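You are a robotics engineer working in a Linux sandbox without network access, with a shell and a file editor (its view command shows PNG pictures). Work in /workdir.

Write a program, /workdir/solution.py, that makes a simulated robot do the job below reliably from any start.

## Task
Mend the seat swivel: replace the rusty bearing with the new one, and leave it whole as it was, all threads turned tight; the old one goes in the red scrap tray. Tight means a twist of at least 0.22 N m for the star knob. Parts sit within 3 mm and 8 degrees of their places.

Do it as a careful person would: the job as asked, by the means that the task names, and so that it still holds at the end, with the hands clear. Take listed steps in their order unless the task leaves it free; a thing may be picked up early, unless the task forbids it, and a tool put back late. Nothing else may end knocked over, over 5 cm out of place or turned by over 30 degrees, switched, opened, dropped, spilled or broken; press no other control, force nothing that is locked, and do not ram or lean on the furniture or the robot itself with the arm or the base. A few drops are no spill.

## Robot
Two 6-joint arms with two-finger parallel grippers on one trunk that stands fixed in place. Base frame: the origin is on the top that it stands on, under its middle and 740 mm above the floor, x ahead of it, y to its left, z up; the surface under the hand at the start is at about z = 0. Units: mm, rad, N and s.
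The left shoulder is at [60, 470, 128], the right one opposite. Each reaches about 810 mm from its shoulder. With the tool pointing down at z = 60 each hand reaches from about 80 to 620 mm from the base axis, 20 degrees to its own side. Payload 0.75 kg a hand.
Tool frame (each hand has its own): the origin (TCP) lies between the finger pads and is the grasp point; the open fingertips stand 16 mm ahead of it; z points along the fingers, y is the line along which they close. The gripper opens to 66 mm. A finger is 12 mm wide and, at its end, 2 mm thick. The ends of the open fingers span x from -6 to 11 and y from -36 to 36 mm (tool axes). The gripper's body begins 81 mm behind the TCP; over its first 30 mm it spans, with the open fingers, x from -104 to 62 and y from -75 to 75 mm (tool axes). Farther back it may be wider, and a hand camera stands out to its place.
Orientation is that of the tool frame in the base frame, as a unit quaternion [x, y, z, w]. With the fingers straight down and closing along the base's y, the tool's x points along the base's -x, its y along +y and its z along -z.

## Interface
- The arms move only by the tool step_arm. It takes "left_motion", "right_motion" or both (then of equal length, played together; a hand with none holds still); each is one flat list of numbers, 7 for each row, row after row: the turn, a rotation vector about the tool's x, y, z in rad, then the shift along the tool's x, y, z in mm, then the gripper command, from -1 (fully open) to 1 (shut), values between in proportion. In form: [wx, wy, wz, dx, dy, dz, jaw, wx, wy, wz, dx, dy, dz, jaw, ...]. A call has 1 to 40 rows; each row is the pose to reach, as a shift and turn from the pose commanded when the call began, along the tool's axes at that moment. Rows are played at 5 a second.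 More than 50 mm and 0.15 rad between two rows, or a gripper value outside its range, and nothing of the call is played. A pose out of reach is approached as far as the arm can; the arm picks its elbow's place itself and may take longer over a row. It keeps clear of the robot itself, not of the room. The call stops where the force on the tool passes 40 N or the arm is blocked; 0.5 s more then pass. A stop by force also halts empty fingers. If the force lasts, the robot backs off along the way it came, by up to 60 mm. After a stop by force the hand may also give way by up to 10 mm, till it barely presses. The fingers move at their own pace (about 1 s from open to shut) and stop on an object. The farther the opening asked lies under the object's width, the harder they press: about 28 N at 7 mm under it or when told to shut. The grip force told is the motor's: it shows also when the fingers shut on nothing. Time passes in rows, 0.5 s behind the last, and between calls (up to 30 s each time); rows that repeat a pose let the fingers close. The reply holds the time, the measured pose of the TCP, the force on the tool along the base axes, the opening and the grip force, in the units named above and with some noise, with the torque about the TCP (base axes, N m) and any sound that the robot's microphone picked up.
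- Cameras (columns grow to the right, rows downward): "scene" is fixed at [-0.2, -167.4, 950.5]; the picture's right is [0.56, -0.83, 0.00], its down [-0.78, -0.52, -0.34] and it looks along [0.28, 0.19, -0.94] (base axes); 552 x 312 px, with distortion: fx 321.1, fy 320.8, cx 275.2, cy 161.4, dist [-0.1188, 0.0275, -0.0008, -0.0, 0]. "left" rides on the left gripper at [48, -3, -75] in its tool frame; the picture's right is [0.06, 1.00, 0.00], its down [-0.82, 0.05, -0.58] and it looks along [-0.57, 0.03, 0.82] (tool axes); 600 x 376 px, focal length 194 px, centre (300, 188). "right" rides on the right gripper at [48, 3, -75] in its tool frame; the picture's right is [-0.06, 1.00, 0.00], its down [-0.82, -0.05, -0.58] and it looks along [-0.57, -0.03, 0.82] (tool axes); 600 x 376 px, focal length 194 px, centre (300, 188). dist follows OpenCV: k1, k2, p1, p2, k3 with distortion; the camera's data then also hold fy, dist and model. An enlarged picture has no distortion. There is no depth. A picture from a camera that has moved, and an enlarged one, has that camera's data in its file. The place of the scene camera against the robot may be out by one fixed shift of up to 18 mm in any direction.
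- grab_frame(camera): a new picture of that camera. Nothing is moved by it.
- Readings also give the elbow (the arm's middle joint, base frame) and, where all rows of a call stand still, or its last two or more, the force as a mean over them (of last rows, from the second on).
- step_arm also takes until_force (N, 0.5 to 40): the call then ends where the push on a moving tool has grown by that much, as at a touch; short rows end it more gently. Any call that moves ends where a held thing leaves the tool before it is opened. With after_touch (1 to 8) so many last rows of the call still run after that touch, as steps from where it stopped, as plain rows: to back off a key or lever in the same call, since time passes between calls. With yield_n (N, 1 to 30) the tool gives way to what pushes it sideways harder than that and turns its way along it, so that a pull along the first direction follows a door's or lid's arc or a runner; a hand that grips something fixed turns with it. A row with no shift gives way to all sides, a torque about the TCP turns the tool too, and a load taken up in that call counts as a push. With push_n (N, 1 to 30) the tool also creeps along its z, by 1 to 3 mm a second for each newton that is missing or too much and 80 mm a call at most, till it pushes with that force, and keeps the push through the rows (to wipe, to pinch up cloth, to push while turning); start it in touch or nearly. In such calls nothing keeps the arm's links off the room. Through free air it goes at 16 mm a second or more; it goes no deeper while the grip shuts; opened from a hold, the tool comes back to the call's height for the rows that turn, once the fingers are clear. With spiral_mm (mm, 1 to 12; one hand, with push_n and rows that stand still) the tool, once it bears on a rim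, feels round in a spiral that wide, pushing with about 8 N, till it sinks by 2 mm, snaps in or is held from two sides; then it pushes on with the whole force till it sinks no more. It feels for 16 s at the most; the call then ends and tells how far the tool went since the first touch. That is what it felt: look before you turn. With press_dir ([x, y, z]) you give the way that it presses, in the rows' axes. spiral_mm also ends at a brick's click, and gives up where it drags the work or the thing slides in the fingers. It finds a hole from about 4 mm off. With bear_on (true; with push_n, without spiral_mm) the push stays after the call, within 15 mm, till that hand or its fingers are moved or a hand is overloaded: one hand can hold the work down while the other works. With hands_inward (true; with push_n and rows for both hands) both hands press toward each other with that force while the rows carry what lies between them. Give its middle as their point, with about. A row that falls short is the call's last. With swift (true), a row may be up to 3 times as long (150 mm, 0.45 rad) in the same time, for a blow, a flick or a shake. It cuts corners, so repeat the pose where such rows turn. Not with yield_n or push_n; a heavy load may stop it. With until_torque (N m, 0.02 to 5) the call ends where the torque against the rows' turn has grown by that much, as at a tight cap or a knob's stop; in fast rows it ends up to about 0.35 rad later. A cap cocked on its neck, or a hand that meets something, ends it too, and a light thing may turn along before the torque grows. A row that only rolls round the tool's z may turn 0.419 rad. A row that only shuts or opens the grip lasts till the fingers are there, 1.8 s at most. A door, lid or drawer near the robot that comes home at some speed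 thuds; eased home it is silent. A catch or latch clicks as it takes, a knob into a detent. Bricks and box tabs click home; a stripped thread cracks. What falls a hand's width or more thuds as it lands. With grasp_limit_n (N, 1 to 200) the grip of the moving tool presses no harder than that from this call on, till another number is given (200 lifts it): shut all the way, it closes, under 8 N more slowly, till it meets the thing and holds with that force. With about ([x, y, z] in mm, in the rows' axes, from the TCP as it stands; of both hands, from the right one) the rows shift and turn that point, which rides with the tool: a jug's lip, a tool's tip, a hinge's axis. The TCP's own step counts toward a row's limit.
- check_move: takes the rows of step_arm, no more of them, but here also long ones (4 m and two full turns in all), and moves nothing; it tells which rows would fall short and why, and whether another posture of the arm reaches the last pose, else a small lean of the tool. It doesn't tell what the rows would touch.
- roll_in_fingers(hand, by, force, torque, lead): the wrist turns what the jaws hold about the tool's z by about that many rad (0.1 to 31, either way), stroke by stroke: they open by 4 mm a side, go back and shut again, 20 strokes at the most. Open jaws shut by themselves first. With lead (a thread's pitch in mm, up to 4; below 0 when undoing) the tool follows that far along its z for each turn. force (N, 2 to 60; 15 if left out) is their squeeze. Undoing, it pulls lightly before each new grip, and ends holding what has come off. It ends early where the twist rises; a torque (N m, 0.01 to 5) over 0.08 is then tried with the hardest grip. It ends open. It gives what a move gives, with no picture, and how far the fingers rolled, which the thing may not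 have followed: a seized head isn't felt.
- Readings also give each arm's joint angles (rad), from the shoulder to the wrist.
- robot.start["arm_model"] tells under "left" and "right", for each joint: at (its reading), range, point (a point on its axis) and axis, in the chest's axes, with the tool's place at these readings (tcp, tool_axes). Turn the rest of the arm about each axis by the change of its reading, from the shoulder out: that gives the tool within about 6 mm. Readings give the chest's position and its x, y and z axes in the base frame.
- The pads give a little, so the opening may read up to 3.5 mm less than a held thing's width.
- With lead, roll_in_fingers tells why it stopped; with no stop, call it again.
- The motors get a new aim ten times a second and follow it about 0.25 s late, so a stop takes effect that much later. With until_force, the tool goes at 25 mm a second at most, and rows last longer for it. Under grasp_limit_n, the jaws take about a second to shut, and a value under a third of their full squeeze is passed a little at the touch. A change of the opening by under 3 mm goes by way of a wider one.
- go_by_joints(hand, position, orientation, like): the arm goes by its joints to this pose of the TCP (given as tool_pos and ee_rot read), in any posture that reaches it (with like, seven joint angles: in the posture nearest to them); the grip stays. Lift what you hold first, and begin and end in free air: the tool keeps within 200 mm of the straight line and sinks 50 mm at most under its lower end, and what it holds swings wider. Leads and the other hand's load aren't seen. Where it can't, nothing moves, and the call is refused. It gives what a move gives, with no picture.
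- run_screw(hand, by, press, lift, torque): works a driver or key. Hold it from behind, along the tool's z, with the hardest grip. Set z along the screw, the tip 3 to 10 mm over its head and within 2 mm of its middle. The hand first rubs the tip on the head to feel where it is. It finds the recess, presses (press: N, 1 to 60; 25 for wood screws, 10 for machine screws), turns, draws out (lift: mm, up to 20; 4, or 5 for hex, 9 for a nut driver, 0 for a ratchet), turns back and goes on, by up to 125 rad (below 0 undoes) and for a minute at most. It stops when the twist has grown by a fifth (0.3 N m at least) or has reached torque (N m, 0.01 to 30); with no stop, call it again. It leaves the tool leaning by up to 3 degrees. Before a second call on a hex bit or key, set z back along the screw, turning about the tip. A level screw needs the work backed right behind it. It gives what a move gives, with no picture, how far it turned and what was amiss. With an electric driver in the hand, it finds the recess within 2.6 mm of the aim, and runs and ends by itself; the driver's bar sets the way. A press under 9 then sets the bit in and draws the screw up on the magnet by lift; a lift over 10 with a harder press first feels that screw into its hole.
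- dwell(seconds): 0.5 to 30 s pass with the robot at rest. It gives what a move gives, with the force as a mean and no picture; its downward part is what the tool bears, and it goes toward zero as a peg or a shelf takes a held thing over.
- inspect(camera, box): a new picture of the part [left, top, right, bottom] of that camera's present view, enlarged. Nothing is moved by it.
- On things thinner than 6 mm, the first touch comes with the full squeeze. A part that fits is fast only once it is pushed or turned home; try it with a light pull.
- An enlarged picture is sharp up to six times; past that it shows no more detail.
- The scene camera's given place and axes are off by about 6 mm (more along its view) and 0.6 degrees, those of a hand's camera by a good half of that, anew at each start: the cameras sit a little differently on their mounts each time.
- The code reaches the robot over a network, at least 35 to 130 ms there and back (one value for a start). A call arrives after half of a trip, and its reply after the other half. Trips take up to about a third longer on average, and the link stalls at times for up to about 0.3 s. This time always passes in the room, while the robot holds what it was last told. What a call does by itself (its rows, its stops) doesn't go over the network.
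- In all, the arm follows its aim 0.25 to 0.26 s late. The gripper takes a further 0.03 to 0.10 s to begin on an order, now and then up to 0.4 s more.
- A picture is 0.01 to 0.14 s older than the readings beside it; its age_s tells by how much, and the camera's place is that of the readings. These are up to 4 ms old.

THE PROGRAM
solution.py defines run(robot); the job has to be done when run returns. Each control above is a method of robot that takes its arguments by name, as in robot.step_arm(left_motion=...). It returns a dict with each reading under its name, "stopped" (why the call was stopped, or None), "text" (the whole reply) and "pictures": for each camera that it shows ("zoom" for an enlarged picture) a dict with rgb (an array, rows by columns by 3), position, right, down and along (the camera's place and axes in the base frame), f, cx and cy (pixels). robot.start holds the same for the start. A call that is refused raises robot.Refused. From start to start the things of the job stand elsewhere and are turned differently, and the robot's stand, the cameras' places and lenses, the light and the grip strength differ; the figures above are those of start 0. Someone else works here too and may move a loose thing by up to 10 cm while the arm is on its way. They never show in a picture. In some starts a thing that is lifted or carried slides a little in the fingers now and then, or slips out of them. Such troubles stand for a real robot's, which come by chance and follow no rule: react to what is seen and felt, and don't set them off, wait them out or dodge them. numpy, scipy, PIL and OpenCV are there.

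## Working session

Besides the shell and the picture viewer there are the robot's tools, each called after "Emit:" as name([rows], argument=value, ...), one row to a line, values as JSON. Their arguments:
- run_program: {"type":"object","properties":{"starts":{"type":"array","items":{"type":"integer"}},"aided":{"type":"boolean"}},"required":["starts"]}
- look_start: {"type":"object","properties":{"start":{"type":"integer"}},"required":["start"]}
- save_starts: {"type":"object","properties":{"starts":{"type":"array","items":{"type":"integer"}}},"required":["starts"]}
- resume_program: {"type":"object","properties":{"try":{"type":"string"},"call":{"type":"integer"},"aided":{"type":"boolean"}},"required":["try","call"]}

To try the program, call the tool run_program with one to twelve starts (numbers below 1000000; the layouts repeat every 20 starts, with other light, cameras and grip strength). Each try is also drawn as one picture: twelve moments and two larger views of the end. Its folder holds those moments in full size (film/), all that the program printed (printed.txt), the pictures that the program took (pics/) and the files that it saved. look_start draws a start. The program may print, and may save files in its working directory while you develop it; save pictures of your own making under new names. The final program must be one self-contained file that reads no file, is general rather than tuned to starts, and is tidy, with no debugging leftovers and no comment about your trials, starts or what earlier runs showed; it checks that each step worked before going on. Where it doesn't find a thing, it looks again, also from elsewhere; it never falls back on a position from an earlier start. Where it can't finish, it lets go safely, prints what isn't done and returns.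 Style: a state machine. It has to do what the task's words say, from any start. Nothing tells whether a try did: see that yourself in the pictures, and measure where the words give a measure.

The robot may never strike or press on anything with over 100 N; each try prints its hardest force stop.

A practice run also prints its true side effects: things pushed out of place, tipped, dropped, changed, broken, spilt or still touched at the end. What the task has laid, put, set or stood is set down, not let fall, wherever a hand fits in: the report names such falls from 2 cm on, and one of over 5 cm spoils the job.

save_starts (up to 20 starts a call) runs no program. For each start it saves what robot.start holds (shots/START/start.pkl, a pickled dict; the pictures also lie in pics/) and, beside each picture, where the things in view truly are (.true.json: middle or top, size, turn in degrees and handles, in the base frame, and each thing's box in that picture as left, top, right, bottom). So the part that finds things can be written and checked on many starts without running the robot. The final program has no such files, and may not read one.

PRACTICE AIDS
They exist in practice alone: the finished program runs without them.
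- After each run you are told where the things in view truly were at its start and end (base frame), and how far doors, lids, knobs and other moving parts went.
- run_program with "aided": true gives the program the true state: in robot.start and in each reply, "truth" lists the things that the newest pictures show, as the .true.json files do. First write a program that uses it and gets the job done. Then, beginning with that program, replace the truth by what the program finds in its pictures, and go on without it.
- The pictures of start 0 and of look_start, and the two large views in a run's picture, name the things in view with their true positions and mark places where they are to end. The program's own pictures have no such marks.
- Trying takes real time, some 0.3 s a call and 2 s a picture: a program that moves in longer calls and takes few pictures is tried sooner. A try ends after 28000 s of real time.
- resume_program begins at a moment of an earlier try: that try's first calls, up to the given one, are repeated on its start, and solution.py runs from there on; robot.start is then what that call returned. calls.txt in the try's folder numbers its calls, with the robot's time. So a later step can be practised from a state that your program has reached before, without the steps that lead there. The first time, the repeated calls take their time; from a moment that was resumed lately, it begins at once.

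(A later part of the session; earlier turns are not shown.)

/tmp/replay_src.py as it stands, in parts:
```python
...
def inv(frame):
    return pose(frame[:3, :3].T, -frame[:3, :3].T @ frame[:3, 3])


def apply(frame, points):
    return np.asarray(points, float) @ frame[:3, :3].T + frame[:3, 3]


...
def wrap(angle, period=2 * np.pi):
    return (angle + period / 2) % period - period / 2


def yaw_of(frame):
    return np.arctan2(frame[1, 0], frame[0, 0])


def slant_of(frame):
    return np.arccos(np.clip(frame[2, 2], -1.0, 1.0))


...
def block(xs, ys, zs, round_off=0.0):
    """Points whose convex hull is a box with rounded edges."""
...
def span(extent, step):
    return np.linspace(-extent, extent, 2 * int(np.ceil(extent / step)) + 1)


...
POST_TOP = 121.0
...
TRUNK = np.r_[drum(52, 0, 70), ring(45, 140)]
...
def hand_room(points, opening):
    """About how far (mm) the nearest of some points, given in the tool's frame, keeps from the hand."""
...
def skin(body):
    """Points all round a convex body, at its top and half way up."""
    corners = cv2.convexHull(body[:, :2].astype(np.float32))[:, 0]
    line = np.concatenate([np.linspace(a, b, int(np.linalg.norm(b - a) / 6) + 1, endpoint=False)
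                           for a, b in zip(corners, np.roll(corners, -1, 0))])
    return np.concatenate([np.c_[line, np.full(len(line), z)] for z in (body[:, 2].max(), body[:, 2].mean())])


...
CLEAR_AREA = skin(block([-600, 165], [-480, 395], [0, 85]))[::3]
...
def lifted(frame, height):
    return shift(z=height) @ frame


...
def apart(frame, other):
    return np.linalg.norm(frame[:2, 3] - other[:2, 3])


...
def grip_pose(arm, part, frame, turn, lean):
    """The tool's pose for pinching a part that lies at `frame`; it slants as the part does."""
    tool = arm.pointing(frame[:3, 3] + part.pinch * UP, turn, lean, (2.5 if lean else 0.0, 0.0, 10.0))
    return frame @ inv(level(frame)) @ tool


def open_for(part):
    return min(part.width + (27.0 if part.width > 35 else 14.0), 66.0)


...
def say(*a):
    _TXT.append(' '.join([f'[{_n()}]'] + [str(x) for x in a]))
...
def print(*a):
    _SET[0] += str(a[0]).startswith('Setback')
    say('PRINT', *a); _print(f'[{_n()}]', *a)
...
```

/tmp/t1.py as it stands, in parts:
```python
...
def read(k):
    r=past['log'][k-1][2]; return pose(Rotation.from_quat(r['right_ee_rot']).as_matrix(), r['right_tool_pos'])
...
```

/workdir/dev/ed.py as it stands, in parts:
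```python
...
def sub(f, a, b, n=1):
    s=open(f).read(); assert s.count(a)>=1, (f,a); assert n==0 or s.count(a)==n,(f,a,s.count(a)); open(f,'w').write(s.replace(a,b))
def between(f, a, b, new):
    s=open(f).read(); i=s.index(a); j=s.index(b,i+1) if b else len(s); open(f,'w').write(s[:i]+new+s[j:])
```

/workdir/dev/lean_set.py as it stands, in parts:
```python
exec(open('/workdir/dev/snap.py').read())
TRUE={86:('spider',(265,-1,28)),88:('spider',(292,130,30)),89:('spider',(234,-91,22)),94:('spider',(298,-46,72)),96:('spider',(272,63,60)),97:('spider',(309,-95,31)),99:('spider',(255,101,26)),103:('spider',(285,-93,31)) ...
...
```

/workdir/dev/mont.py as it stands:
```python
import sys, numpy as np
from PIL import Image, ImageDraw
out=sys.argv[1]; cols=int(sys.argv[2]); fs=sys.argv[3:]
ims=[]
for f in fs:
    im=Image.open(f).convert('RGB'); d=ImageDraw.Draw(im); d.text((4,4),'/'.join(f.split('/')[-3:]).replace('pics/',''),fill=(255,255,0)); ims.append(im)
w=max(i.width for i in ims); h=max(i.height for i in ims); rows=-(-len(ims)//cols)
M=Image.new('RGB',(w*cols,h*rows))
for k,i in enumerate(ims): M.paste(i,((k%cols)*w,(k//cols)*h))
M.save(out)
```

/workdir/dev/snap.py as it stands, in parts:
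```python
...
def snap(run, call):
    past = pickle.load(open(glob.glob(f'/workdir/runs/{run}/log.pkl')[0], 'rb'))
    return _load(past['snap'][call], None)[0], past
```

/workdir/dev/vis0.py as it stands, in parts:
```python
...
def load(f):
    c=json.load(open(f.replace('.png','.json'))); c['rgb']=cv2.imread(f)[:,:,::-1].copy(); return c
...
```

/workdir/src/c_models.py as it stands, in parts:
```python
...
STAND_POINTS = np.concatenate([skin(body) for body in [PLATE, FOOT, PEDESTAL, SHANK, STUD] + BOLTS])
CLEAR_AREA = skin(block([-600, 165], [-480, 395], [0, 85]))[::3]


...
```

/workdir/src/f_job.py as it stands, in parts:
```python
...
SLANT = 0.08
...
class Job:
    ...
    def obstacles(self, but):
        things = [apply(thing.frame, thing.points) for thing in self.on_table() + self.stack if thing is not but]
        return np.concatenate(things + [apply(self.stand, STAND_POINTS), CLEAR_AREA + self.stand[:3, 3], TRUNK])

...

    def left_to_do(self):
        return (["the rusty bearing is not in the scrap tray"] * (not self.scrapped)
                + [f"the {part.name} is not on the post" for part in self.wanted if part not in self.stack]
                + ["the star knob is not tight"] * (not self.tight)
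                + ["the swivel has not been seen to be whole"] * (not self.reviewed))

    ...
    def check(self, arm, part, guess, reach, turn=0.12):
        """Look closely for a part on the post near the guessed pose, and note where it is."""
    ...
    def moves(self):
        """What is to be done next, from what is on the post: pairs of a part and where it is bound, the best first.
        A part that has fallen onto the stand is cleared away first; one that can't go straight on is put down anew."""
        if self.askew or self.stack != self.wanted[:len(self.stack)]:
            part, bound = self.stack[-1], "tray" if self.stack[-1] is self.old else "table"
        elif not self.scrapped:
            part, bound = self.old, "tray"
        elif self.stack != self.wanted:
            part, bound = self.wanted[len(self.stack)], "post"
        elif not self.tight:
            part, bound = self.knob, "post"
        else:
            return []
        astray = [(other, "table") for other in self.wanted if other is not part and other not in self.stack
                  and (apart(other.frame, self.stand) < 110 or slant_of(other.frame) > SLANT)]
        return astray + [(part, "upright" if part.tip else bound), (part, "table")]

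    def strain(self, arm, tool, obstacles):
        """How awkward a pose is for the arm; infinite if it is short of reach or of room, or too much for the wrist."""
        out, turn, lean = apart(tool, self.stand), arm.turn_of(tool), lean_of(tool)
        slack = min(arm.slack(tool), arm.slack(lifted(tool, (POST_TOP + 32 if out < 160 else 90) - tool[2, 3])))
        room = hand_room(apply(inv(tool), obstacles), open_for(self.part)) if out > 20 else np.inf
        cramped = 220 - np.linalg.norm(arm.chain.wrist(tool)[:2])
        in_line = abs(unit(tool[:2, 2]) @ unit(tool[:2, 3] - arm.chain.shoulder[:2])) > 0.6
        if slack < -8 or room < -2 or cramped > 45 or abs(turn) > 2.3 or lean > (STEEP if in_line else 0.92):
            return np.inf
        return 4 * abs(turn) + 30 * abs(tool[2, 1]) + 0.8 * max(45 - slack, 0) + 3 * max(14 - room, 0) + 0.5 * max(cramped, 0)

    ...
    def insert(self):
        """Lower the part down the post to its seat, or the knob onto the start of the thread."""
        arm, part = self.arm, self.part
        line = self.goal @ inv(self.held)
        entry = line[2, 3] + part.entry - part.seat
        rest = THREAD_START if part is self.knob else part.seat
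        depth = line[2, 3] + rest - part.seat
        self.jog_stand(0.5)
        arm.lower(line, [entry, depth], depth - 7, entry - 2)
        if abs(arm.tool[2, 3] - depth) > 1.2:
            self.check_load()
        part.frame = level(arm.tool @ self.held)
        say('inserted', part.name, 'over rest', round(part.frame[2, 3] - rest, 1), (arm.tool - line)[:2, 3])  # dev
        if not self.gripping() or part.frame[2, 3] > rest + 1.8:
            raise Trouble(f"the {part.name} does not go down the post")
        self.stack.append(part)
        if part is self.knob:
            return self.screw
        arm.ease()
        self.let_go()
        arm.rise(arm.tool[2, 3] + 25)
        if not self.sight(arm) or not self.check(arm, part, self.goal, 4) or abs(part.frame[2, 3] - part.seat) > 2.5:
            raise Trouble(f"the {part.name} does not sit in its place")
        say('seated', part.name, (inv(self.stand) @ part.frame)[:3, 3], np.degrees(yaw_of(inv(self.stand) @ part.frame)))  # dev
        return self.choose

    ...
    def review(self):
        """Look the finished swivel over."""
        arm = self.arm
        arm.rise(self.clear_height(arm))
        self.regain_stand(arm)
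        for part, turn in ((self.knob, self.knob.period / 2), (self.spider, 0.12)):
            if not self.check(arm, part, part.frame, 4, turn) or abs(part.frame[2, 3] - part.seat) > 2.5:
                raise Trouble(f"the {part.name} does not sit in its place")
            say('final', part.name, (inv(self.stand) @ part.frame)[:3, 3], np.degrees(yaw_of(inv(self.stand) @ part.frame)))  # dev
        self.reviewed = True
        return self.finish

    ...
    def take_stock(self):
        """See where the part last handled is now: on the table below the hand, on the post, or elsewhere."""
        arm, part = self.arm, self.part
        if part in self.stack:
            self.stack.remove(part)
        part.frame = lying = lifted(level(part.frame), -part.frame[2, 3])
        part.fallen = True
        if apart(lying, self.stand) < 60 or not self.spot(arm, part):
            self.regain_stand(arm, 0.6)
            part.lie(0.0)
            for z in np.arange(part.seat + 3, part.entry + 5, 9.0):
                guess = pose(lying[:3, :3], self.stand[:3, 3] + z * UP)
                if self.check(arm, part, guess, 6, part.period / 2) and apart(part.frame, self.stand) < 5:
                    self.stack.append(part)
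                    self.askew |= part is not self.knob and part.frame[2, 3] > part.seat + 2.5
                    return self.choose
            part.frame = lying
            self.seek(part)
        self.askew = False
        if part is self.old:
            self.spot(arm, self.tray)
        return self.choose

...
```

```bash
cd /workdir; ls runs | tail -15; grep -n "PRINT\|spotted\|STATE" runs/031_start99/say.txt | tail -60 | cut -c1-170
```

```text
030_start96
030_start97
030_start99
031_start103
031_start86
031_start87
031_start88
031_start89
031_start90
031_start91
031_start92
031_start94
031_start96
031_start97
031_start99
260:[263] STATE carry new bearing post left t 372.9
264:[267] STATE line_up new bearing post left t 379.6
271:[271] STATE insert new bearing post left t 381.9
292:[291] STATE choose new bearing post left t 402.9
294:[291] STATE approach spider post left t 402.9
296:[295] spotted spider tip 0.0 [230.53 105.58   2.14] slant 0.0 scrapped True
298:[297] spotted spider tip 0.0 [230.9  105.06   1.19] slant 0.0 scrapped True
299:[297] STATE grasp spider post left t 416.4
302:[301] STATE lift spider post left t 430.2
304:[304] STATE carry spider post left t 433.0
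305:[309] PRINT DROP spider 108 [  0.  -2. 153.]
306:[309] PRINT Setback: dropped
307:[309] STATE recover spider post left t 443.1
308:[311] STATE take_stock spider post left t 445.8
312:[315] STATE choose spider post left t 448.5
314:[315] STATE approach brass collar post left t 448.5
316:[319] spotted brass collar tip 0.0 [164.59  38.61   0.79] slant 0.0 scrapped True
318:[321] spotted brass collar tip 0.0 [164.72  37.98   0.25] slant 0.0 scrapped True
319:[321] STATE grasp brass collar post left t 459.9
322:[324] STATE lift brass collar post left t 464.3
324:[327] STATE carry brass collar post left t 467.1
328:[331] STATE line_up brass collar post left t 473.7
335:[336] STATE insert brass collar post left t 478.0
350:[350] STATE choose brass collar post left t 492.3
352:[350] STATE approach star knob post left t 492.3
354:[355] spotted star knob tip 0.0 [306.28 281.27   5.48] slant 0.0 scrapped True
356:[357] spotted star knob tip 0.0 [307.17 280.86   3.67] slant 0.0 scrapped True
357:[357] STATE grasp star knob post left t 502.4
360:[360] STATE lift star knob post left t 508.2
362:[363] STATE carry star knob post left t 510.8
366:[367] STATE line_up star knob post left t 518.0
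374:[374] STATE insert star knob post left t 526.5
381:[379] STATE screw star knob post left t 531.9
389:[390] STATE wind star knob post left t 549.0
394:[394] STATE grasp star knob post left t 552.7
397:[399] STATE screw star knob post left t 563.4
399:[402] STATE wind star knob post left t 571.0
404:[406] STATE grasp star knob post left t 575.0
407:[413] STATE screw star knob post left t 589.9
409:[416] STATE wind star knob post left t 598.6
414:[420] STATE grasp star knob post left t 602.3
417:[425] STATE screw star knob post left t 613.0
419:[428] STATE wind star knob post left t 621.4
424:[432] STATE grasp star knob post left t 625.1
427:[435] STATE screw star knob post left t 631.8
429:[438] STATE wind star knob post left t 639.4
434:[442] STATE grasp star knob post left t 643.1
437:[446] STATE screw star knob post left t 651.2
439:[449] STATE wind star knob post left t 658.7
444:[453] STATE grasp star knob post left t 662.4
447:[456] STATE screw star knob post left t 668.9
449:[459] STATE wind star knob post left t 686.4
454:[463] STATE grasp star knob post left t 690.2
457:[465] STATE screw star knob post left t 694.3
459:[466] STATE tighten star knob post left t 703.9
468:[474] STATE choose star knob post left t 710.6
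469:[474] STATE review star knob post left t 710.6
476:[480] STATE finish star knob post left t 714.7
477:[482] PRINT The swivel is mended.
478:[482] PRINT real 805 cpu 91 sim 720.0 pics 120
```

```bash
cd /workdir; awk -F'[][]' '$2>=170 && $2<=262' runs/031_start99/say.txt | grep -v "lower\|settle\|sight" | cut -c1-200 | head -70
```

```text
[178]   eased 7.6 [0.6 0.4 7.9] 17.3
[182]   see brass collar 232/234=0.99 z 0.6 tint [0.32 1.25] off [-0.59  0.22  0.32] [ 0.47  0.18 -0.  ]
[182] spotted brass collar tip 0.0 [165.57  38.83   0.56] slant 0.0 scrapped False
[182] STATE choose brass collar table left t 248.6
[182] plan spider table strain 6.3 left (np.float64(0.14), np.float64(-0.58))
[182] STATE approach spider table left t 248.6
[187]   see stand 289/301=0.96
[188]   see spider 519/530=0.98 z 72.4 tint [0.22 0.09] off [ 0.19 -0.3   0.42] [0.28 0.03 0.13]
[190]   see stand 270/275=0.98
[191]   see spider 498/522=0.95 z 72.1 tint [0.21 0.09] off [-0.22  0.13 -0.29] [ 0.34  0.06 -0.08]
[191] STATE grasp spider table left t 260.3
[194] shut spider 39.4 [ 0.03  0.31 -0.78]
[194] STATE lift spider table left t 268.2
[197]   see spider 376/401=0.94 z 138.0 tint [0.22 0.1 ] off [-0.25 -0.44 -0.67] [-0.08 -0.02  0.05]
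[198]   see stand 185/187=0.99
[198] STATE carry spider table left t 271.5
[202] PRINT DROP spider 17 [-14.  11. 138.]
[202] PRINT Setback: dropped
[202] STATE recover spider table left t 278.6
[204] STATE take_stock spider table left t 281.3
[207]   see stand 406/409=0.99
[208]   see spider 197/496=0.40 z 80.4 tint [0.16 0.12] off [-6.25 -0.31  5.45] [ -0.18   0.46 -21.17]
[209]   see spider 202/514=0.39 z 81.2 tint [0.18 0.13] off [-1.66 -5.92 -2.84] [ -0.17   0.05 -13.63]
[210]   see spider 216/527=0.41 z 98.3 tint [0.1  0.17] off [-0.03 -4.47  5.28] [-0.35 -0.39  5.03]
[211]   see spider 217/506=0.43 z 96.3 tint [0.07 0.15] off [ 4.61 -8.65 -5.73] [-0.91  0.53  6.09]
[212]   see spider 187/452=0.41 z -4.8 tint [0.03 0.15] off [13.13 -8.36 -4.76] [-0.36 -0.07 32.75]
[214]   see spider 43/75=0.57 z 3.1 tint [0.01 0.03] off [ -7.92 -20.45   3.06] [ 0.09 -0.67 24.  ]
[218]   see spider 196/483=0.41 z -0.6 tint [0.17 0.1 ] off [ -2.12 -11.7   -0.56] [ 0.72 -0.39  7.22]
[220]   see spider 354/410=0.86 z 2.9 tint [0.16 0.03] off [-1.45  0.14  2.91] [ 0.53 -0.36 -1.29]
[220]   see spider 223/229=0.97 z 3.9 tint [0.15 0.03] off [-17.18  -5.78 -12.59] [-4.14 15.75 -1.3 ]
[220]   see spider 224/229=0.98 z 3.9 tint [0.15 0.03] off [-11.49 -11.61 -13.75] [-16.06   3.48  -1.21]
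[220]   see spider 222/229=0.97 z 3.9 tint [0.15 0.02] off [ -3.57 -10.51 -18.58] [-11.46 -12.96  -1.15]
[220]   see spider 222/229=0.97 z 3.8 tint [0.15 0.02] off [ -0.76  -1.36 -18.6 ] [  5.07 -17.17  -1.22]
[220]   see spider 223/229=0.97 z 3.9 tint [0.15 0.02] off [ -7.15   4.79 -17.34] [17.02 -4.91 -1.33]
[220]   see spider 177/231=0.77 z 10.9 tint [0.14 0.02] off [-13.37  -0.08  -9.82] [ 8.21 10.29 -0.99]
[220]   see spider 128/226=0.57 z 26.0 tint [0.09 0.02] off [-10.77  -5.57 -12.21] [-3.21  2.15 -5.4 ]
[220]   see spider 138/235=0.59 z 45.2 tint [0.12 0.02] off [ 2.   -8.25  1.98] [-8.19  3.29  2.75]
[220]   see spider 135/223=0.61 z 18.8 tint [0.12 0.04] off [ -9.45  -8.37 -17.04] [-2.18 -1.97 -3.39]
[220]   see spider 146/242=0.60 z 38.9 tint [0.11 0.04] off [ 0.36 -1.16 -8.15] [-5.41 -8.41 -1.33]
[220]   see spider 149/256=0.58 z 47.5 tint [0.13 0.03] off [-0.99 -2.5   3.68] [ 0.9   1.76 -7.56]
[220]   see spider 179/244=0.73 z 23.2 tint [0.15 0.04] off [  0.86  -1.21 -23.36] [ 2.67 -8.74 -1.34]
[220]   see spider 161/264=0.61 z 60.9 tint [0.07 0.09] off [ -5.82 -11.7    8.74] [ 0.14 -3.69  6.24]
[220]   see spider 173/237=0.73 z 18.6 tint [0.14 0.03] off [-12.14   8.29 -18.07] [17.57  7.64  6.97]
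[220]   see spider 152/235=0.65 z 32.0 tint [0.13 0.02] off [-11.84   7.01  -8.92] [1.25 4.3  4.3 ]
[220]   see spider 141/236=0.60 z 54.5 tint [0.1  0.04] off [-2.46 -8.77 11.71] [  2.85   1.33 -11.38]
[220]   see spider 108/205=0.53 z 56.0 tint [0.09 0.02] off [ -2.53 -11.1   -0.37] [ 3.25  2.24 -3.25]
[220]   see spider 117/181=0.65 z 61.6 tint [0.14 0.02] off [-5.09 -6.61  4.7 ] [ 1.99  0.3  -8.7 ]
[220]   see spider 108/208=0.52 z 56.4 tint [0.1  0.06] off [ 0.24 -4.46 -0.97] [ 0.83 -1.71  0.79]
[220]   see spider 124/229=0.54 z 42.7 tint [0.13 0.04] off [  9.49 -13.04  -9.5 ] [-2.02  2.9   6.63]
[220]   see spider 142/238=0.60 z 48.7 tint [0.13 0.05] off [  5.71  -9.8  -12.59] [-2.06 -5.01 -0.47]
[220]   see spider 151/244=0.62 z 44.9 tint [0.12 0.03] off [11.04 -5.49 -9.61] [ 3.15  2.02 -5.41]
[220]   see spider 172/247=0.70 z 31.0 tint [0.15 0.03] off [ 16.1    4.87 -26.06] [ 2.09 -8.09 -3.32]
[220]   see spider 151/240=0.63 z 37.2 tint [0.14 0.03] off [  8.83  19.19 -19.94] [3.08 1.16 5.38]
[220]   see spider 134/235=0.57 z 44.8 tint [0.05 0.06] off [ -9.51   4.09 -23.06] [3.39 3.47 8.88]
[220]   see spider 127/221=0.57 z 48.4 tint [0.07 0.02] off [ 4.06  9.06 -9.54] [-1.09 -5.77 -4.87]
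[220]   see spider 143/233=0.61 z 64.0 tint [0.1  0.04] off [-11.43  -5.02   3.87] [1.11 0.36 0.34]
[220]   see spider 133/236=0.56 z 62.9 tint [0.09 0.03] off [ 0.86 -6.36  0.94] [ 0.15  1.24 -9.28]
[221]   see spider 358/409=0.88 z 2.3 tint [0.16 0.03] off [-0.77 -0.34 -1.64] [0.08 0.33 0.03]
[221] spotted spider tip 0.0 [230.64 106.5    2.28] slant 0.0 scrapped False
[221] STATE choose spider table left t 304.4
[221] plan rusty bearing tray strain 46.5 right (np.float64(0.36), np.float64(0.0))
[221] STATE approach rusty bearing tray right t 304.4
[226]   see stand 501/509=0.98
[227]   see rusty bearing 306/328=0.93 z 56.4 tint [0.57 0.51] off [ 0.37 -0.62  0.38] [-0.34  0.15 -0.  ]
[229]   see stand 413/420=0.98
[230]   see rusty bearing 314/359=0.87 z 56.2 tint [0.58 0.51] off [ 0.1   0.16 -0.2 ] [-0.43  0.28  0.  ]
[230] STATE grasp rusty bearing tray right t 331.1
[233] shut rusty bearing 51.3 [-0.29 -0.1  -0.7 ]
[233] STATE lift rusty bearing tray right t 335.8
[236]   see rusty bearing 238/256=0.93 z 137.0 tint [0.59 0.54] off [ 0.27  0.66 -0.29] [ 1.59 -0.69  0.  ]
```

```bash
cd /workdir; grep -n "PRINT\|spotted\|plan" runs/031_start96/say.txt | tail -24 | cut -c1-170; echo; for s in 86 87 88 89 90 91 92 94 97 103; do echo $s; grep "PRINT" runs/031_start$s/say.txt | grep -v "DROP\|dropped" | tail -4 | cut -c1-140; done
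```

```text
368:[343] plan new bearing post strain 2.0 left (np.float64(0.14), np.float64(0.0))
371:[349] spotted new bearing tip 0.0 [273.23 203.36   3.56] slant 0.0 scrapped True
373:[351] spotted new bearing tip 0.0 [273.62 202.67   3.05] slant 0.0 scrapped True
411:[387] plan spider post strain 5.3 left (np.float64(0.14), np.float64(0.2))
414:[391] spotted spider tip 0.0 [184.03  50.62   3.16] slant 0.0 scrapped True
416:[393] spotted spider tip 0.0 [184.06  49.85   2.34] slant 0.0 scrapped True
423:[404] PRINT DROP spider 69 [  2.  -2. 154.]
424:[404] PRINT Setback: dropped
431:[410] plan brass collar post strain inf left False
432:[410] plan brass collar table strain inf left False
433:[410] PRINT Setback: no hand can get at the brass collar
437:[412] spotted brass collar tip 0.0 [489.8  173.5    0.25] slant 0.0 scrapped True
439:[412] plan brass collar post strain inf left False
440:[412] plan brass collar table strain inf left False
441:[412] PRINT Setback: no hand can get at the brass collar
445:[413] spotted brass collar tip 0.0 [489.8  173.53   0.19] slant 0.0 scrapped True
447:[413] plan brass collar post strain inf left False
448:[413] plan brass collar table strain inf left False
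449:[413] PRINT Setback: no hand can get at the brass collar
453:[414] spotted brass collar tip 0.0 [489.72 173.53   0.23] slant 0.0 scrapped True
455:[414] plan brass collar post strain inf left False
456:[414] plan brass collar table strain inf left False
457:[414] PRINT Setback: no hand can get at the brass collar
459:[414] PRINT real 617 cpu 77 sim 561.2 pics 123

86
[302] PRINT Setback: the arm was stopped
[379] PRINT Setback: the new bearing does not go down the post
[652] PRINT The swivel is mended.
[652] PRINT real 1072 cpu 134 sim 997.0 pics 159
87
[597] PRINT The swivel is mended.
[597] PRINT real 782 cpu 62 sim 910.8 pics 129
88
[540] PRINT Setback: no hand can get at the brass collar
[554] PRINT Setback: no hand can get at the brass collar
[568] PRINT Setback: no hand can get at the brass collar
[568] PRINT real 945 cpu 187 sim 795.2 pics 207
89
[570] PRINT The swivel is mended.
[570] PRINT real 835 cpu 84 sim 842.7 pics 131
90
[377] PRINT Setback: the brass collar is not to be seen
[451] PRINT Setback: the brass collar is not to be seen
[526] PRINT Setback: the brass collar is not to be seen
[526] PRINT real 753 cpu 125 sim 649.9 pics 229
91
[641] PRINT The swivel is mended.
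[641] PRINT real 831 cpu 66 sim 946.2 pics 156
92
[378] PRINT Setback: no hand can get at the brass collar
[387] PRINT Setback: no hand can get at the brass collar
[396] PRINT Setback: no hand can get at the brass collar
[396] PRINT real 534 cpu 62 sim 518.1 pics 121
94
[357] PRINT Setback: the brass collar is not to be seen
[427] PRINT Setback: the brass collar is not to be seen
[502] PRINT Setback: the brass collar is not to be seen
[502] PRINT real 863 cpu 178 sim 682.4 pics 224
97
[381] PRINT Setback: the arm was stopped
[691] PRINT The swivel is mended.
[691] PRINT real 1088 cpu 139 sim 1015.2 pics 181
103
[575] PRINT The swivel is mended.
[575] PRINT real 1040 cpu 131 sim 958.7 pics 143
```

```bash
cd /workdir; awk -F'[][]' '$2>=236 && $2<=250' runs/031_start99/say.txt | grep -v "lower\|settle\|sight" | grep -v "=0\.[0-6]" | cut -c1-200 | head -50; ls runs/031_start99 | grep "f02[34]" | tr '\n' ' '; cat dev/replay.py
```

```text
[236]   see rusty bearing 238/256=0.93 z 137.0 tint [0.59 0.54] off [ 0.27  0.66 -0.29] [ 1.59 -0.69  0.  ]
[237]   see stand 434/444=0.98
[237] STATE carry rusty bearing tray right t 339.7
[240]   >> step_arm {} None | heard: thud
[241] PRINT DROP rusty bearing -50 [ -14. -174.  151.]
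[241] PRINT Setback: dropped
[241] STATE recover rusty bearing tray right t 345.4
[244] STATE take_stock rusty bearing tray right t 349.1
[247]   see rusty bearing tip1.6 195/203=0.96 z 6.0 tint [0.61 0.48] off [6.7  7.54 5.97] [-0.38 -0.01  1.86]
[247] spotted rusty bearing tip 1.57 [ 363.7  -179.12    5.97] slant 0.0 scrapped True
[248]   see scrap tray 176/188=0.94 z 2.8 tint [0.79 0.14] off [-15.34   6.6    2.78] [0.45 0.   3.58]
[248] spotted scrap tray tip 0.0 [ 345.76 -196.77    2.78] slant 0.0 scrapped True
[248] STATE choose rusty bearing tray right t 349.1
[248] plan new bearing post strain 7.5 left (np.float64(0.14), np.float64(-1.0))
[248] STATE approach new bearing post left t 349.1
f0230_090_rusty_bearing.jpg f0236_091_rusty_bearing.jpg f0237_092_stand.jpg f0245_093_rusty_bearing.jpg f0245_094_rusty_bearing_tip1.6.jpg f0247_095_rusty_bearing.jpg f0247_096_rusty_bearing_tip1.6.jpg f0248_097_scrap_tray.jpg """replay.py RUN [CALL]: run the current sources against a recorded try."""
import sys, glob, pickle, os, shutil
src = ''.join(open(f).read() for f in sorted(glob.glob('/workdir/src/*.py'))) + open('/workdir/dev/dbg.py').read()
open('/tmp/replay_src.py', 'w').write(src)
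exec(compile(src, '/tmp/replay_src.py', 'exec'))
past = pickle.load(open(glob.glob(f'/workdir/runs/{sys.argv[1]}*/log.pkl')[0], 'rb'))
_OUT[0] = '/workdir/v/replay'; shutil.rmtree(_OUT[0], True); os.makedirs(_OUT[0])
run(None, past, int(sys.argv[2]) if len(sys.argv) > 2 else None)
```

```bash
cd /workdir; python dev/mont.py v/m.png 2 runs/031_start99/f0245_094*.jpg runs/031_start99/f0247_096*.jpg runs/031_start99/f0248_097*.jpg; ls runs/031_start99 | grep -v "^f0"
```

```text
calls.txt
film
film.png
log.pkl
pics
printed.txt
say.txt
solution.py
```

View /workdir/v/m.png

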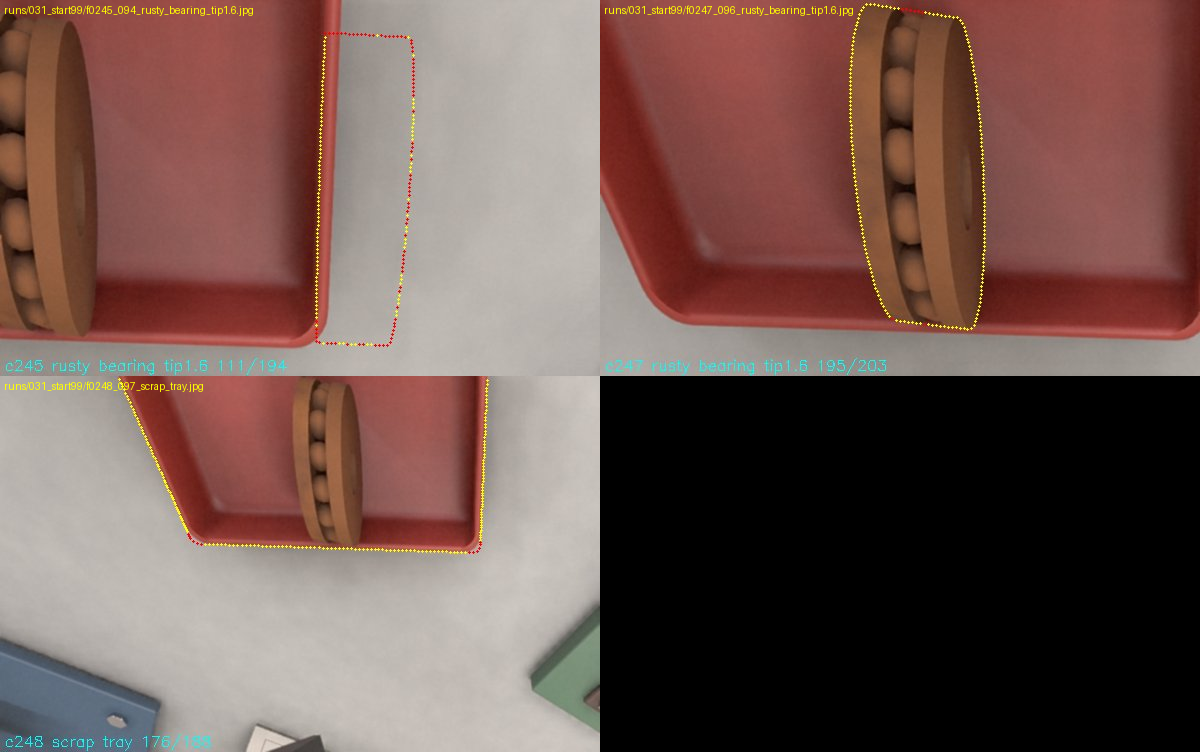

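```bash
cd /workdir; cat dev/snap.py; for s in 88 92; do grep "spotted brass" runs/031_start$s/say.txt | tail -1; grep "STATE choose" runs/031_start$s/say.txt | tail -1; done; grep "STATE choose" runs/031_start96/say.txt | tail -1
```

```text
import sys, glob, pickle, os
src = ''.join(open(f).read() for f in sorted(glob.glob('/workdir/src/*.py'))) + open('/workdir/dev/dbg.py').read()
open('/tmp/replay_src.py', 'w').write(src)
exec(compile(src, '/tmp/replay_src.py', 'exec'))
_OUT[0] = '/workdir/v/replay'; os.makedirs(_OUT[0], exist_ok=True)
def snap(run, call):
    past = pickle.load(open(glob.glob(f'/workdir/runs/{run}/log.pkl')[0], 'rb'))
    return _load(past['snap'][call], None)[0], past
[568] spotted brass collar tip 0.0 [25.12 16.28 -1.66] slant 0.0 scrapped True
[568] STATE choose brass collar table left t 795.2
[396] spotted brass collar tip 0.0 [494.05  20.27   2.41] slant 0.0 scrapped True
[396] STATE choose brass collar table right t 518.1
[414] STATE choose brass collar table left t 561.2
```

View /workdir/runs/031_start96/film.png

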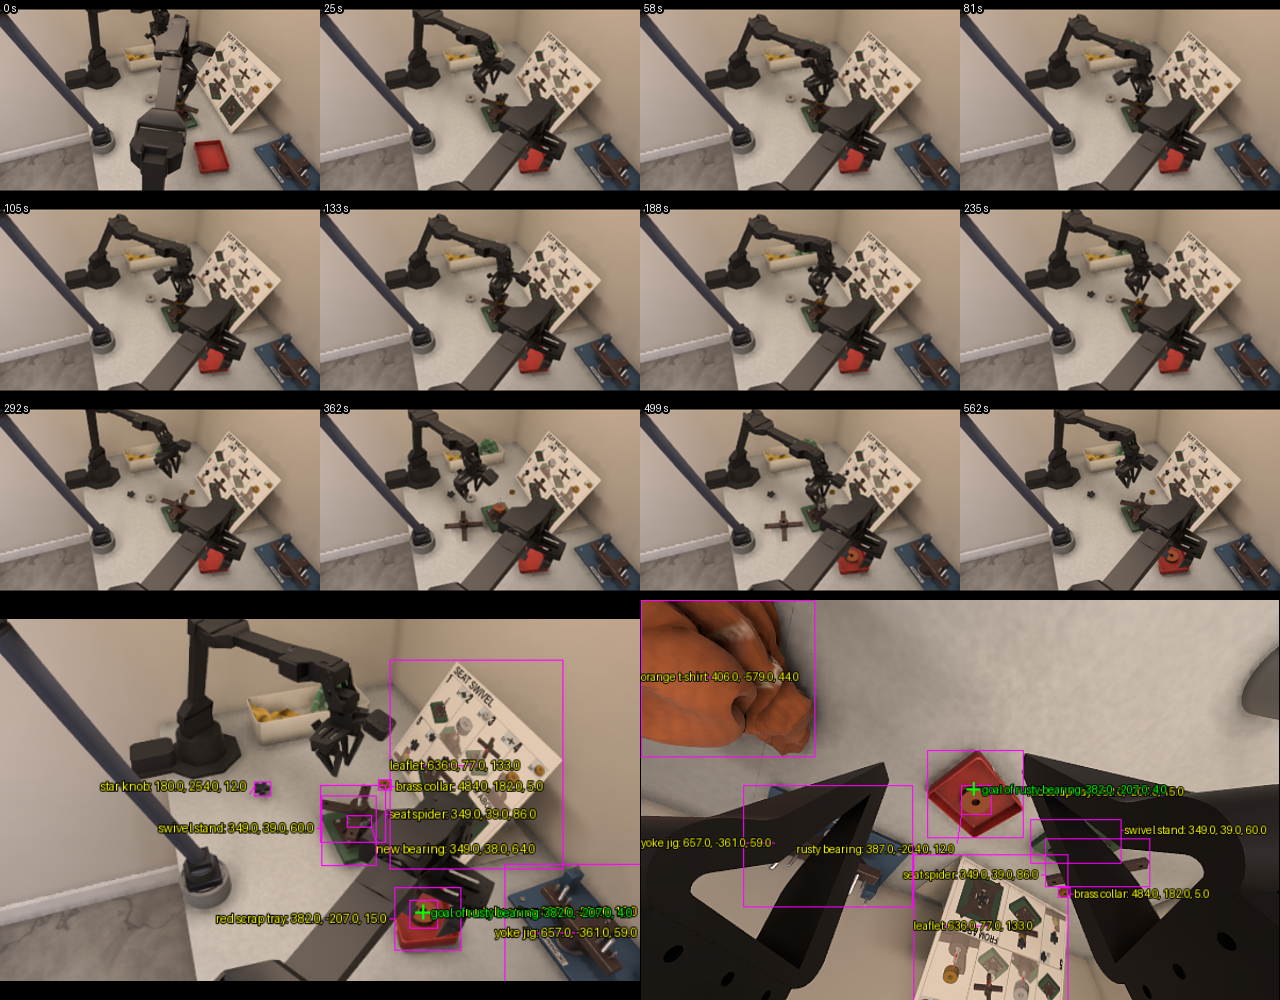

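```bash
cd /workdir; cat > /tmp/q.py <<'E'
exec(open('/workdir/dev/snap.py').read())
for run, call in (('031_start96', 414), ('031_start92', 396)):
    job, past = snap(run, call)
    part = job.part = job.collar
    obstacles = job.obstacles(part)
    things = obstacles[:-len(CLEAR_AREA) - len(TRUNK)]
    print(run, part.frame[:3, 3], job.stand[:3, 3])
    for arm in job.arms:
        for lean in (0.14, 0.25, 0.36, 0.5):
            row = []
            for turn in span(1.5, 0.5):
                tool = grip_pose(arm, part, part.frame, turn, lean)
                out = apart(tool, job.stand)
                slack = min(arm.slack(tool), arm.slack(lifted(tool, (POST_TOP + 32 if out < 160 else 90) - tool[2, 3])))
                row.append(f"{slack:4.0f}/{hand_room(apply(inv(tool), obstacles), open_for(part)):3.0f}/{hand_room(apply(inv(tool), things), open_for(part)):3.0f}")
            print(arm.side, lean, ' '.join(row))
E
python /tmp/q.py; python - <<'E'
import json,glob
for f in sorted(glob.glob('/workdir/shots/*/pics/*scene*.true.json'))[:20]:
    d=json.load(open(f))
    d=d if isinstance(d,list) else d.get('things',d)
    print(f.split('/')[3], [ (t.get('name'), t.get('middle') or t.get('top'), t.get('size'), t.get('turn')) for t in d if 'leaflet' in t.get('name','')])
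E
```

```text
[0] 031_start96 [489.72 173.53   0.23] [347.67  38.1   -0.  ]
[0] left 0.14   63/-30/ 25   75/-24/ 20   84/-28/ 28   88/-25/ 28   84/ -8/  2   75/-20/ 25   63/-29/ 30
[0] left 0.25   64/-25/ 38   87/-32/ 28  104/-29/ 28  111/-24/ 28  104/ -2/ -2   87/-16/ 14   64/-30/ 19
[0] left 0.36   65/-33/ 51   99/-30/ 38  124/-27/ 28  134/-18/ 28  124/ -7/ -7   99/ -9/  3   65/-26/  8
[0] left 0.5   66/-37/ 69  112/-36/ 50  149/-33/ 31  163/ -9/ 28  149/ -7/ -7  112/-13/-13   66/-24/ -8
[0] right 0.14 -178/-23/ 24 -166/ -3/  1 -157/-24/ 28 -153/-32/ 27 -157/-28/  1 -166/-25/ 26 -178/-29/ 31
[0] right 0.25 -177/-22/ 24 -154/ -5/ -5 -137/-16/ 17 -130/-27/ 16 -137/-28/ -4 -154/-31/ 26 -177/-27/ 31
[0] right 0.36 -176/-13/ 24 -142/ -8/ -8 -117/-15/  6 -107/-30/  5 -117/-29/ -4 -142/-30/ 26 -176/-31/ 31
[0] right 0.5 -175/ -8/ 24 -128/-15/-15  -92/-10/-10  -79/-27/-11  -92/-39/ -4 -128/-35/ 26 -175/-32/ 31
[0] 031_start92 [494.05  20.27   2.41] [347.69 -14.94  -0.  ]
[0] left 0.14  -52/-29/ 12  -40/-27/ -7  -31/-26/-11  -28/-30/-17  -31/-20/ -8  -40/-16/-10  -52/-30/-17
[0] left 0.25  -50/-29/ 24  -28/-27/ -7  -12/-28/-11   -5/-29/-22  -12/-17/-17  -28/-19/-19  -50/-29/-23
[0] left 0.36  -49/-28/ 31  -16/-28/ -1    8/-28/-11   18/-28/-28    8/-27/-27  -16/-29/-29  -49/-26/-26
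[0] left 0.5  -47/-35/ 40   -1/-33/  5   34/-35/-11   47/-35/-35   34/-36/-36   -1/-37/-37  -47/-26/-26
[0] right 0.14  -86/-27/-17  -74/-15/ -7  -65/-24/-14  -62/-27/-16  -65/-30/ -7  -74/-24/ -0  -86/-29/ 21
[0] right 0.25  -84/-28/-23  -62/-16/-16  -45/-23/-23  -39/-27/-18  -45/-24/ -7  -62/-30/  5  -84/-26/ 28
[0] right 0.36  -82/-28/-28  -50/-26/-26  -25/-29/-29  -16/-32/-18  -25/-31/ -7  -50/-30/ 12  -82/-31/ 30
[0] right 0.5  -80/-36/-36  -35/-36/-36    0/-36/-36   13/-21/-20    0/-35/ -7  -35/-34/ 21  -80/-33/ 38
0 [('leaflet', None, [420.0, 193.0, 265.0], None)]
1 [('leaflet', None, [420.0, 193.0, 265.0], None)]
10 [('leaflet', None, [420.0, 193.0, 265.0], None)]
1000 [('leaflet', None, [420.0, 193.0, 265.0], None)]
1001 [('leaflet', None, [420.0, 193.0, 265.0], None)]
1002 [('leaflet', None, [420.0, 193.0, 265.0], None)]
1003 [('leaflet', None, [420.0, 193.0, 265.0], None)]
1004 [('leaflet', None, [420.0, 193.0, 265.0], None)]
1005 [('leaflet', None, [420.0, 193.0, 265.0], None)]
1006 [('leaflet', None, [420.0, 193.0, 265.0], None)]
1007 [('leaflet', None, [420.0, 193.0, 265.0], None)]
1008 [('leaflet', None, [420.0, 193.0, 265.0], None)]
1009 [('leaflet', None, [420.0, 193.0, 265.0], None)]
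1010 [('leaflet', None, [420.0, 193.0, 265.0], None)]
1011 [('leaflet', None, [420.0, 193.0, 265.0], None)]
1012 [('leaflet', None, [420.0, 193.0, 265.0], None)]
1013 [('leaflet', None, [420.0, 193.0, 265.0], None)]
1014 [('leaflet', None, [420.0, 193.0, 265.0], None)]
1015 [('leaflet', None, [420.0, 193.0, 265.0], None)]
1016 [('leaflet', None, [420.0, 193.0, 265.0], None)]
```

```bash
cd /workdir; python - <<'E'
import json,glob
for s in range(20):
    f=glob.glob(f'/workdir/shots/{s}/pics/*scene*.true.json')[0]
    d=json.load(open(f))
    d=d if isinstance(d,list) else d.get('things',d)
    if s==0: print(d[0])
    print(s, [ (t.get('name')[:9], [int(v) for v in next(v for k,v in t.items() if k in ('position','center','centre','mid','middle_mm','top_mm','pos','middle','top','at') and v)], t.get('turn_deg', t.get('yaw'))) for t in d if any(n in t.get('name','') for n in ('leaflet','stand'))])
E
```

```text
{'name': 'new bearing', 'centre': [274.0, 179.0, 8.0], 'size': [52.0, 52.0, 16.0], 'yaw': -180.0, 'tilt': 0, 'foot_top_z': [0.0, 16.0], 'box': [226, 125, 244, 142]}
0 [('swivel st', [349, -11, 60], -90.0), ('leaflet', [645, -19, 133], -88.0)]
1 [('swivel st', [349, -11, 60], -90.0), ('leaflet', [639, 8, 133], -89.0)]
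2 [('swivel st', [349, -11, 60], -90.0), ('leaflet', [616, 7, 133], -89.0)]
3 [('swivel st', [349, -11, 60], -90.0), ('leaflet', [631, 23, 133], -88.0)]
4 [('swivel st', [349, -11, 60], -90.0), ('leaflet', [628, -35, 133], -91.0)]
5 [('swivel st', [349, -11, 60], -90.0), ('leaflet', [633, 6, 133], -87.0)]
6 [('swivel st', [349, -11, 60], -90.0), ('leaflet', [617, -23, 133], -87.0)]
7 [('swivel st', [349, -11, 60], -90.0), ('leaflet', [619, -30, 133], -85.0)]
8 [('swivel st', [349, 39, 60], -90.0), ('leaflet', [629, 14, 133], -91.0)]
9 [('swivel st', [349, -11, 60], -90.0), ('leaflet', [624, 12, 133], -92.0)]
10 [('swivel st', [349, 39, 60], -90.0), ('leaflet', [629, 45, 133], -96.0)]
11 [('swivel st', [349, -11, 60], -90.0), ('leaflet', [622, -9, 133], -91.0)]
12 [('swivel st', [349, -11, 60], -90.0), ('leaflet', [614, -15, 133], -95.0)]
13 [('swivel st', [349, 39, 60], -90.0), ('leaflet', [625, 29, 133], -84.0)]
14 [('swivel st', [349, -11, 60], -90.0), ('leaflet', [623, -42, 133], -96.0)]
15 [('swivel st', [349, -11, 60], -90.0), ('leaflet', [631, 1, 133], -84.0)]
16 [('swivel st', [349, 39, 60], -90.0), ('leaflet', [636, 77, 133], -94.0)]
17 [('swivel st', [349, -11, 60], -90.0), ('leaflet', [637, 17, 133], -94.0)]
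18 [('swivel st', [349, -11, 60], -90.0), ('leaflet', [614, -6, 133], -84.0)]
19 [('swivel st', [349, 39, 60], -90.0), ('leaflet', [645, 44, 133], -88.0)]
```

```bash
cd /workdir; python - <<'E'
import json,glob
import numpy as np
for s in range(20):
    things={}
    for f in glob.glob(f'/workdir/shots/{s}/pics/*.true.json'):
        d=json.load(open(f))
        d=d if isinstance(d,list) else d.get('things',d)
        for t in d: things[t['name']]=t
    out=[]
    for n,t in things.items():
        if 'centre' not in t: continue
        c=np.array(t['centre']); sz=np.array(t['size']); a=np.radians(t.get('yaw') or 0)
        R=np.array([[np.cos(a),-np.sin(a)],[np.sin(a),np.cos(a)]])
        cs=np.array([[i,j] for i in (-.5,.5) for j in (-.5,.5)])*sz[:2]@R.T+c[:2]
        if n=='red scrap tray' or n=='new bearing': out.append(f"{n[:7]}@{c[0]:.0f},{c[1]:.0f}")
        elif c[0]>430 and cs[:,0].min()<600 and abs(c[1])<560 and n!='leaflet':
            k=cs[:,0].argmin(); out.append(f"{n[:12]}:{cs[k,0]:.0f},{cs[k,1]:.0f},h{sz[2]:.0f}")
    print(s,' | '.join(out))
E
```

```text
0 new bea@274,179 | red scr@315,-278
1 new bea@434,145 | red scr@368,-249
2 new bea@216,119 | red scr@334,-232Traceback (most recent call last):
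  File "<stdin>", line 12, in <module>
KeyError: 'size'
```

```bash
cd /workdir; python - <<'E'
import json,glob
import numpy as np
for s in range(20):
    things={}
    for f in glob.glob(f'/workdir/shots/{s}/pics/*.true.json'):
        d=json.load(open(f))
        d=d if isinstance(d,list) else d.get('things',d)
        for t in d: things[t['name']]=t
    out=[]
    for n,t in things.items():
        if 'centre' not in t or 'size' not in t: continue
        c=np.array(t['centre']); sz=np.array(t['size']); a=np.radians(t.get('yaw') or 0)
        R=np.array([[np.cos(a),-np.sin(a)],[np.sin(a),np.cos(a)]])
        cs=np.array([[i,j] for i in (-.5,.5) for j in (-.5,.5)])*sz[:2]@R.T+c[:2]
        if n=='red scrap tray' or n=='new bearing': out.append(f"{n[:7]}@{c[0]:.0f},{c[1]:.0f}")
        elif c[0]>430 and cs[:,0].min()<620 and abs(c[1])<600 and n!='leaflet':
            k=cs[:,0].argmin(); out.append(f"{n[:12]}:{cs[k,0]:.0f},{cs[k,1]:.0f},h{sz[2]:.0f}")
    print(s,' | '.join(out))
E
```

```text
0 new bea@274,179 | red scr@315,-278
1 new bea@434,145 | red scr@368,-249
2 new bea@216,119 | red scr@334,-232
3 new bea@429,223 | red scr@316,-256
4 new bea@225,12 | red scr@387,-242
5 new bea@384,144 | red scr@325,-257
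6 new bea@363,293 | red scr@330,-266
7 new bea@356,173 | red scr@384,-261
8 new bea@385,183 | red scr@318,-246
9 new bea@239,138 | red scr@318,-282
10 new bea@278,287 | red scr@317,-230
11 new bea@246,164 | red scr@382,-239
12 new bea@326,144 | red scr@364,-230
13 new bea@338,290 | red scr@336,-190
14 new bea@309,146 | red scr@354,-272
15 new bea@348,132 | red scr@317,-261
16 new bea@266,201 | red scr@384,-204
17 new bea@380,110 | red scr@371,-252
18 new bea@210,144 | red scr@316,-258
19 new bea@345,180 | red scr@343,-190
```

```bash
cd /workdir; cp -r src dev/src_031; python - <<'E'
import sys; sys.path.insert(0,'dev')
from ed import *
sub(C, """CLEAR_AREA = skin(block([-600, 165], [-480, 395], [0, 85]))[::3]
""", """BENCH_SIDES = skin(block([-600, 260], [-480, 395], [0, 85]))[::3]
LEAFLET = np.array([[168 + 0.7 * z, y, z] for y in range(-255, 256, 15) for z in range(0, 181, 15)])
SURROUNDINGS = np.r_[BENCH_SIDES, LEAFLET]
""")
sub(F, "CLEAR_AREA + self.stand", "SURROUNDINGS + self.stand")

sub(F, """    def left_to_do(self):""", """    def seated(self, part):
        \"\"\"Whether a part on the post was last seen down on its seat, and the spider turned as it was at first.\"\"\"
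        turn = wrap(yaw_of(inv(self.stand) @ part.frame) - self.spider_yaw, part.period) if part is self.spider else 0.0
        return abs(part.frame[2, 3] - part.seat) < 2.5 and abs(turn) < 0.08

    def left_to_do(self):""")
sub(F, "not self.check(arm, part, self.goal, 4) or abs(part.frame[2, 3] - part.seat) > 2.5:", "not self.check(arm, part, self.goal, 4) or not self.seated(part):")
sub(F, "self.askew |= part is not self.knob and part.frame[2, 3] > part.seat + 2.5", "self.askew |= part is not self.knob and not self.seated(part)")
sub(F, "not self.check(arm, part, part.frame, 4, turn) or abs(part.frame[2, 3] - part.seat) > 2.5:", "not self.check(arm, part, part.frame, 4, turn) or not self.seated(part):")
between(F, "        astray = [(other, \"table\") for other in self.wanted", "    def strain(", '''        astray = [other for other in self.wanted if other not in self.stack and apart(other.frame, self.stand) < 110]
        astray += [other for other in self.wanted + [self.old] if slant_of(other.frame) > SLANT] + [self.old] * bool(self.old.tip)
        return [(other, "table") for other in astray if other is not part] + [(part, "upright" if part.tip else bound), (part, "table")]

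''')
E
cat dev/ed.py; sed -n '/def moves/,/def strain/p' src/f_job.py; grep -h "spotted new bearing" runs/02[4579]*/say.txt | wc -l
python - <<'E'
import glob,re
import numpy as np
for name in ('new bearing','scrap tray'):
  for f in sorted(glob.glob('/workdir/runs/0[12]*/say.txt')):
    P=[np.array(m.split(),float) for m in re.findall(r'spotted '+name+r' (?:tip \S+ )?\[([^\]]*)\]', open(f).read())]
    if len(P)>1 and np.linalg.norm((P[1]-P[0])[:2])>22: print(name,f.split('/')[3],P[0],P[1], 'Setback' in open(f).read())
E
```

```text
C,D,E,F,B='/workdir/src/c_models.py','/workdir/src/d_arm.py','/workdir/src/e_see.py','/workdir/src/f_job.py','/workdir/src/b_fit.py'
def sub(f, a, b, n=1):
    s=open(f).read(); assert s.count(a)>=1, (f,a); assert n==0 or s.count(a)==n,(f,a,s.count(a)); open(f,'w').write(s.replace(a,b))
def between(f, a, b, new):
    s=open(f).read(); i=s.index(a); j=s.index(b,i+1) if b else len(s); open(f,'w').write(s[:i]+new+s[j:])
    def moves(self):
        """What is to be done next, from what is on the post: pairs of a part and where it is bound, the best first.
        A part that has fallen onto the stand is cleared away first; one that can't go straight on is put down anew."""
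        if self.askew or self.stack != self.wanted[:len(self.stack)]:
            part, bound = self.stack[-1], "tray" if self.stack[-1] is self.old else "table"
        elif not self.scrapped:
            part, bound = self.old, "tray"
        elif self.stack != self.wanted:
            part, bound = self.wanted[len(self.stack)], "post"
        elif not self.tight:
            part, bound = self.knob, "post"
        else:
            return []
        astray = [other for other in self.wanted if other not in self.stack and apart(other.frame, self.stand) < 110]
        astray += [other for other in self.wanted + [self.old] if slant_of(other.frame) > SLANT] + [self.old] * bool(self.old.tip)
        return [(other, "table") for other in astray if other is not part] + [(part, "upright" if part.tip else bound), (part, "table")]

    def strain(self, arm, tool, obstacles):
0
```

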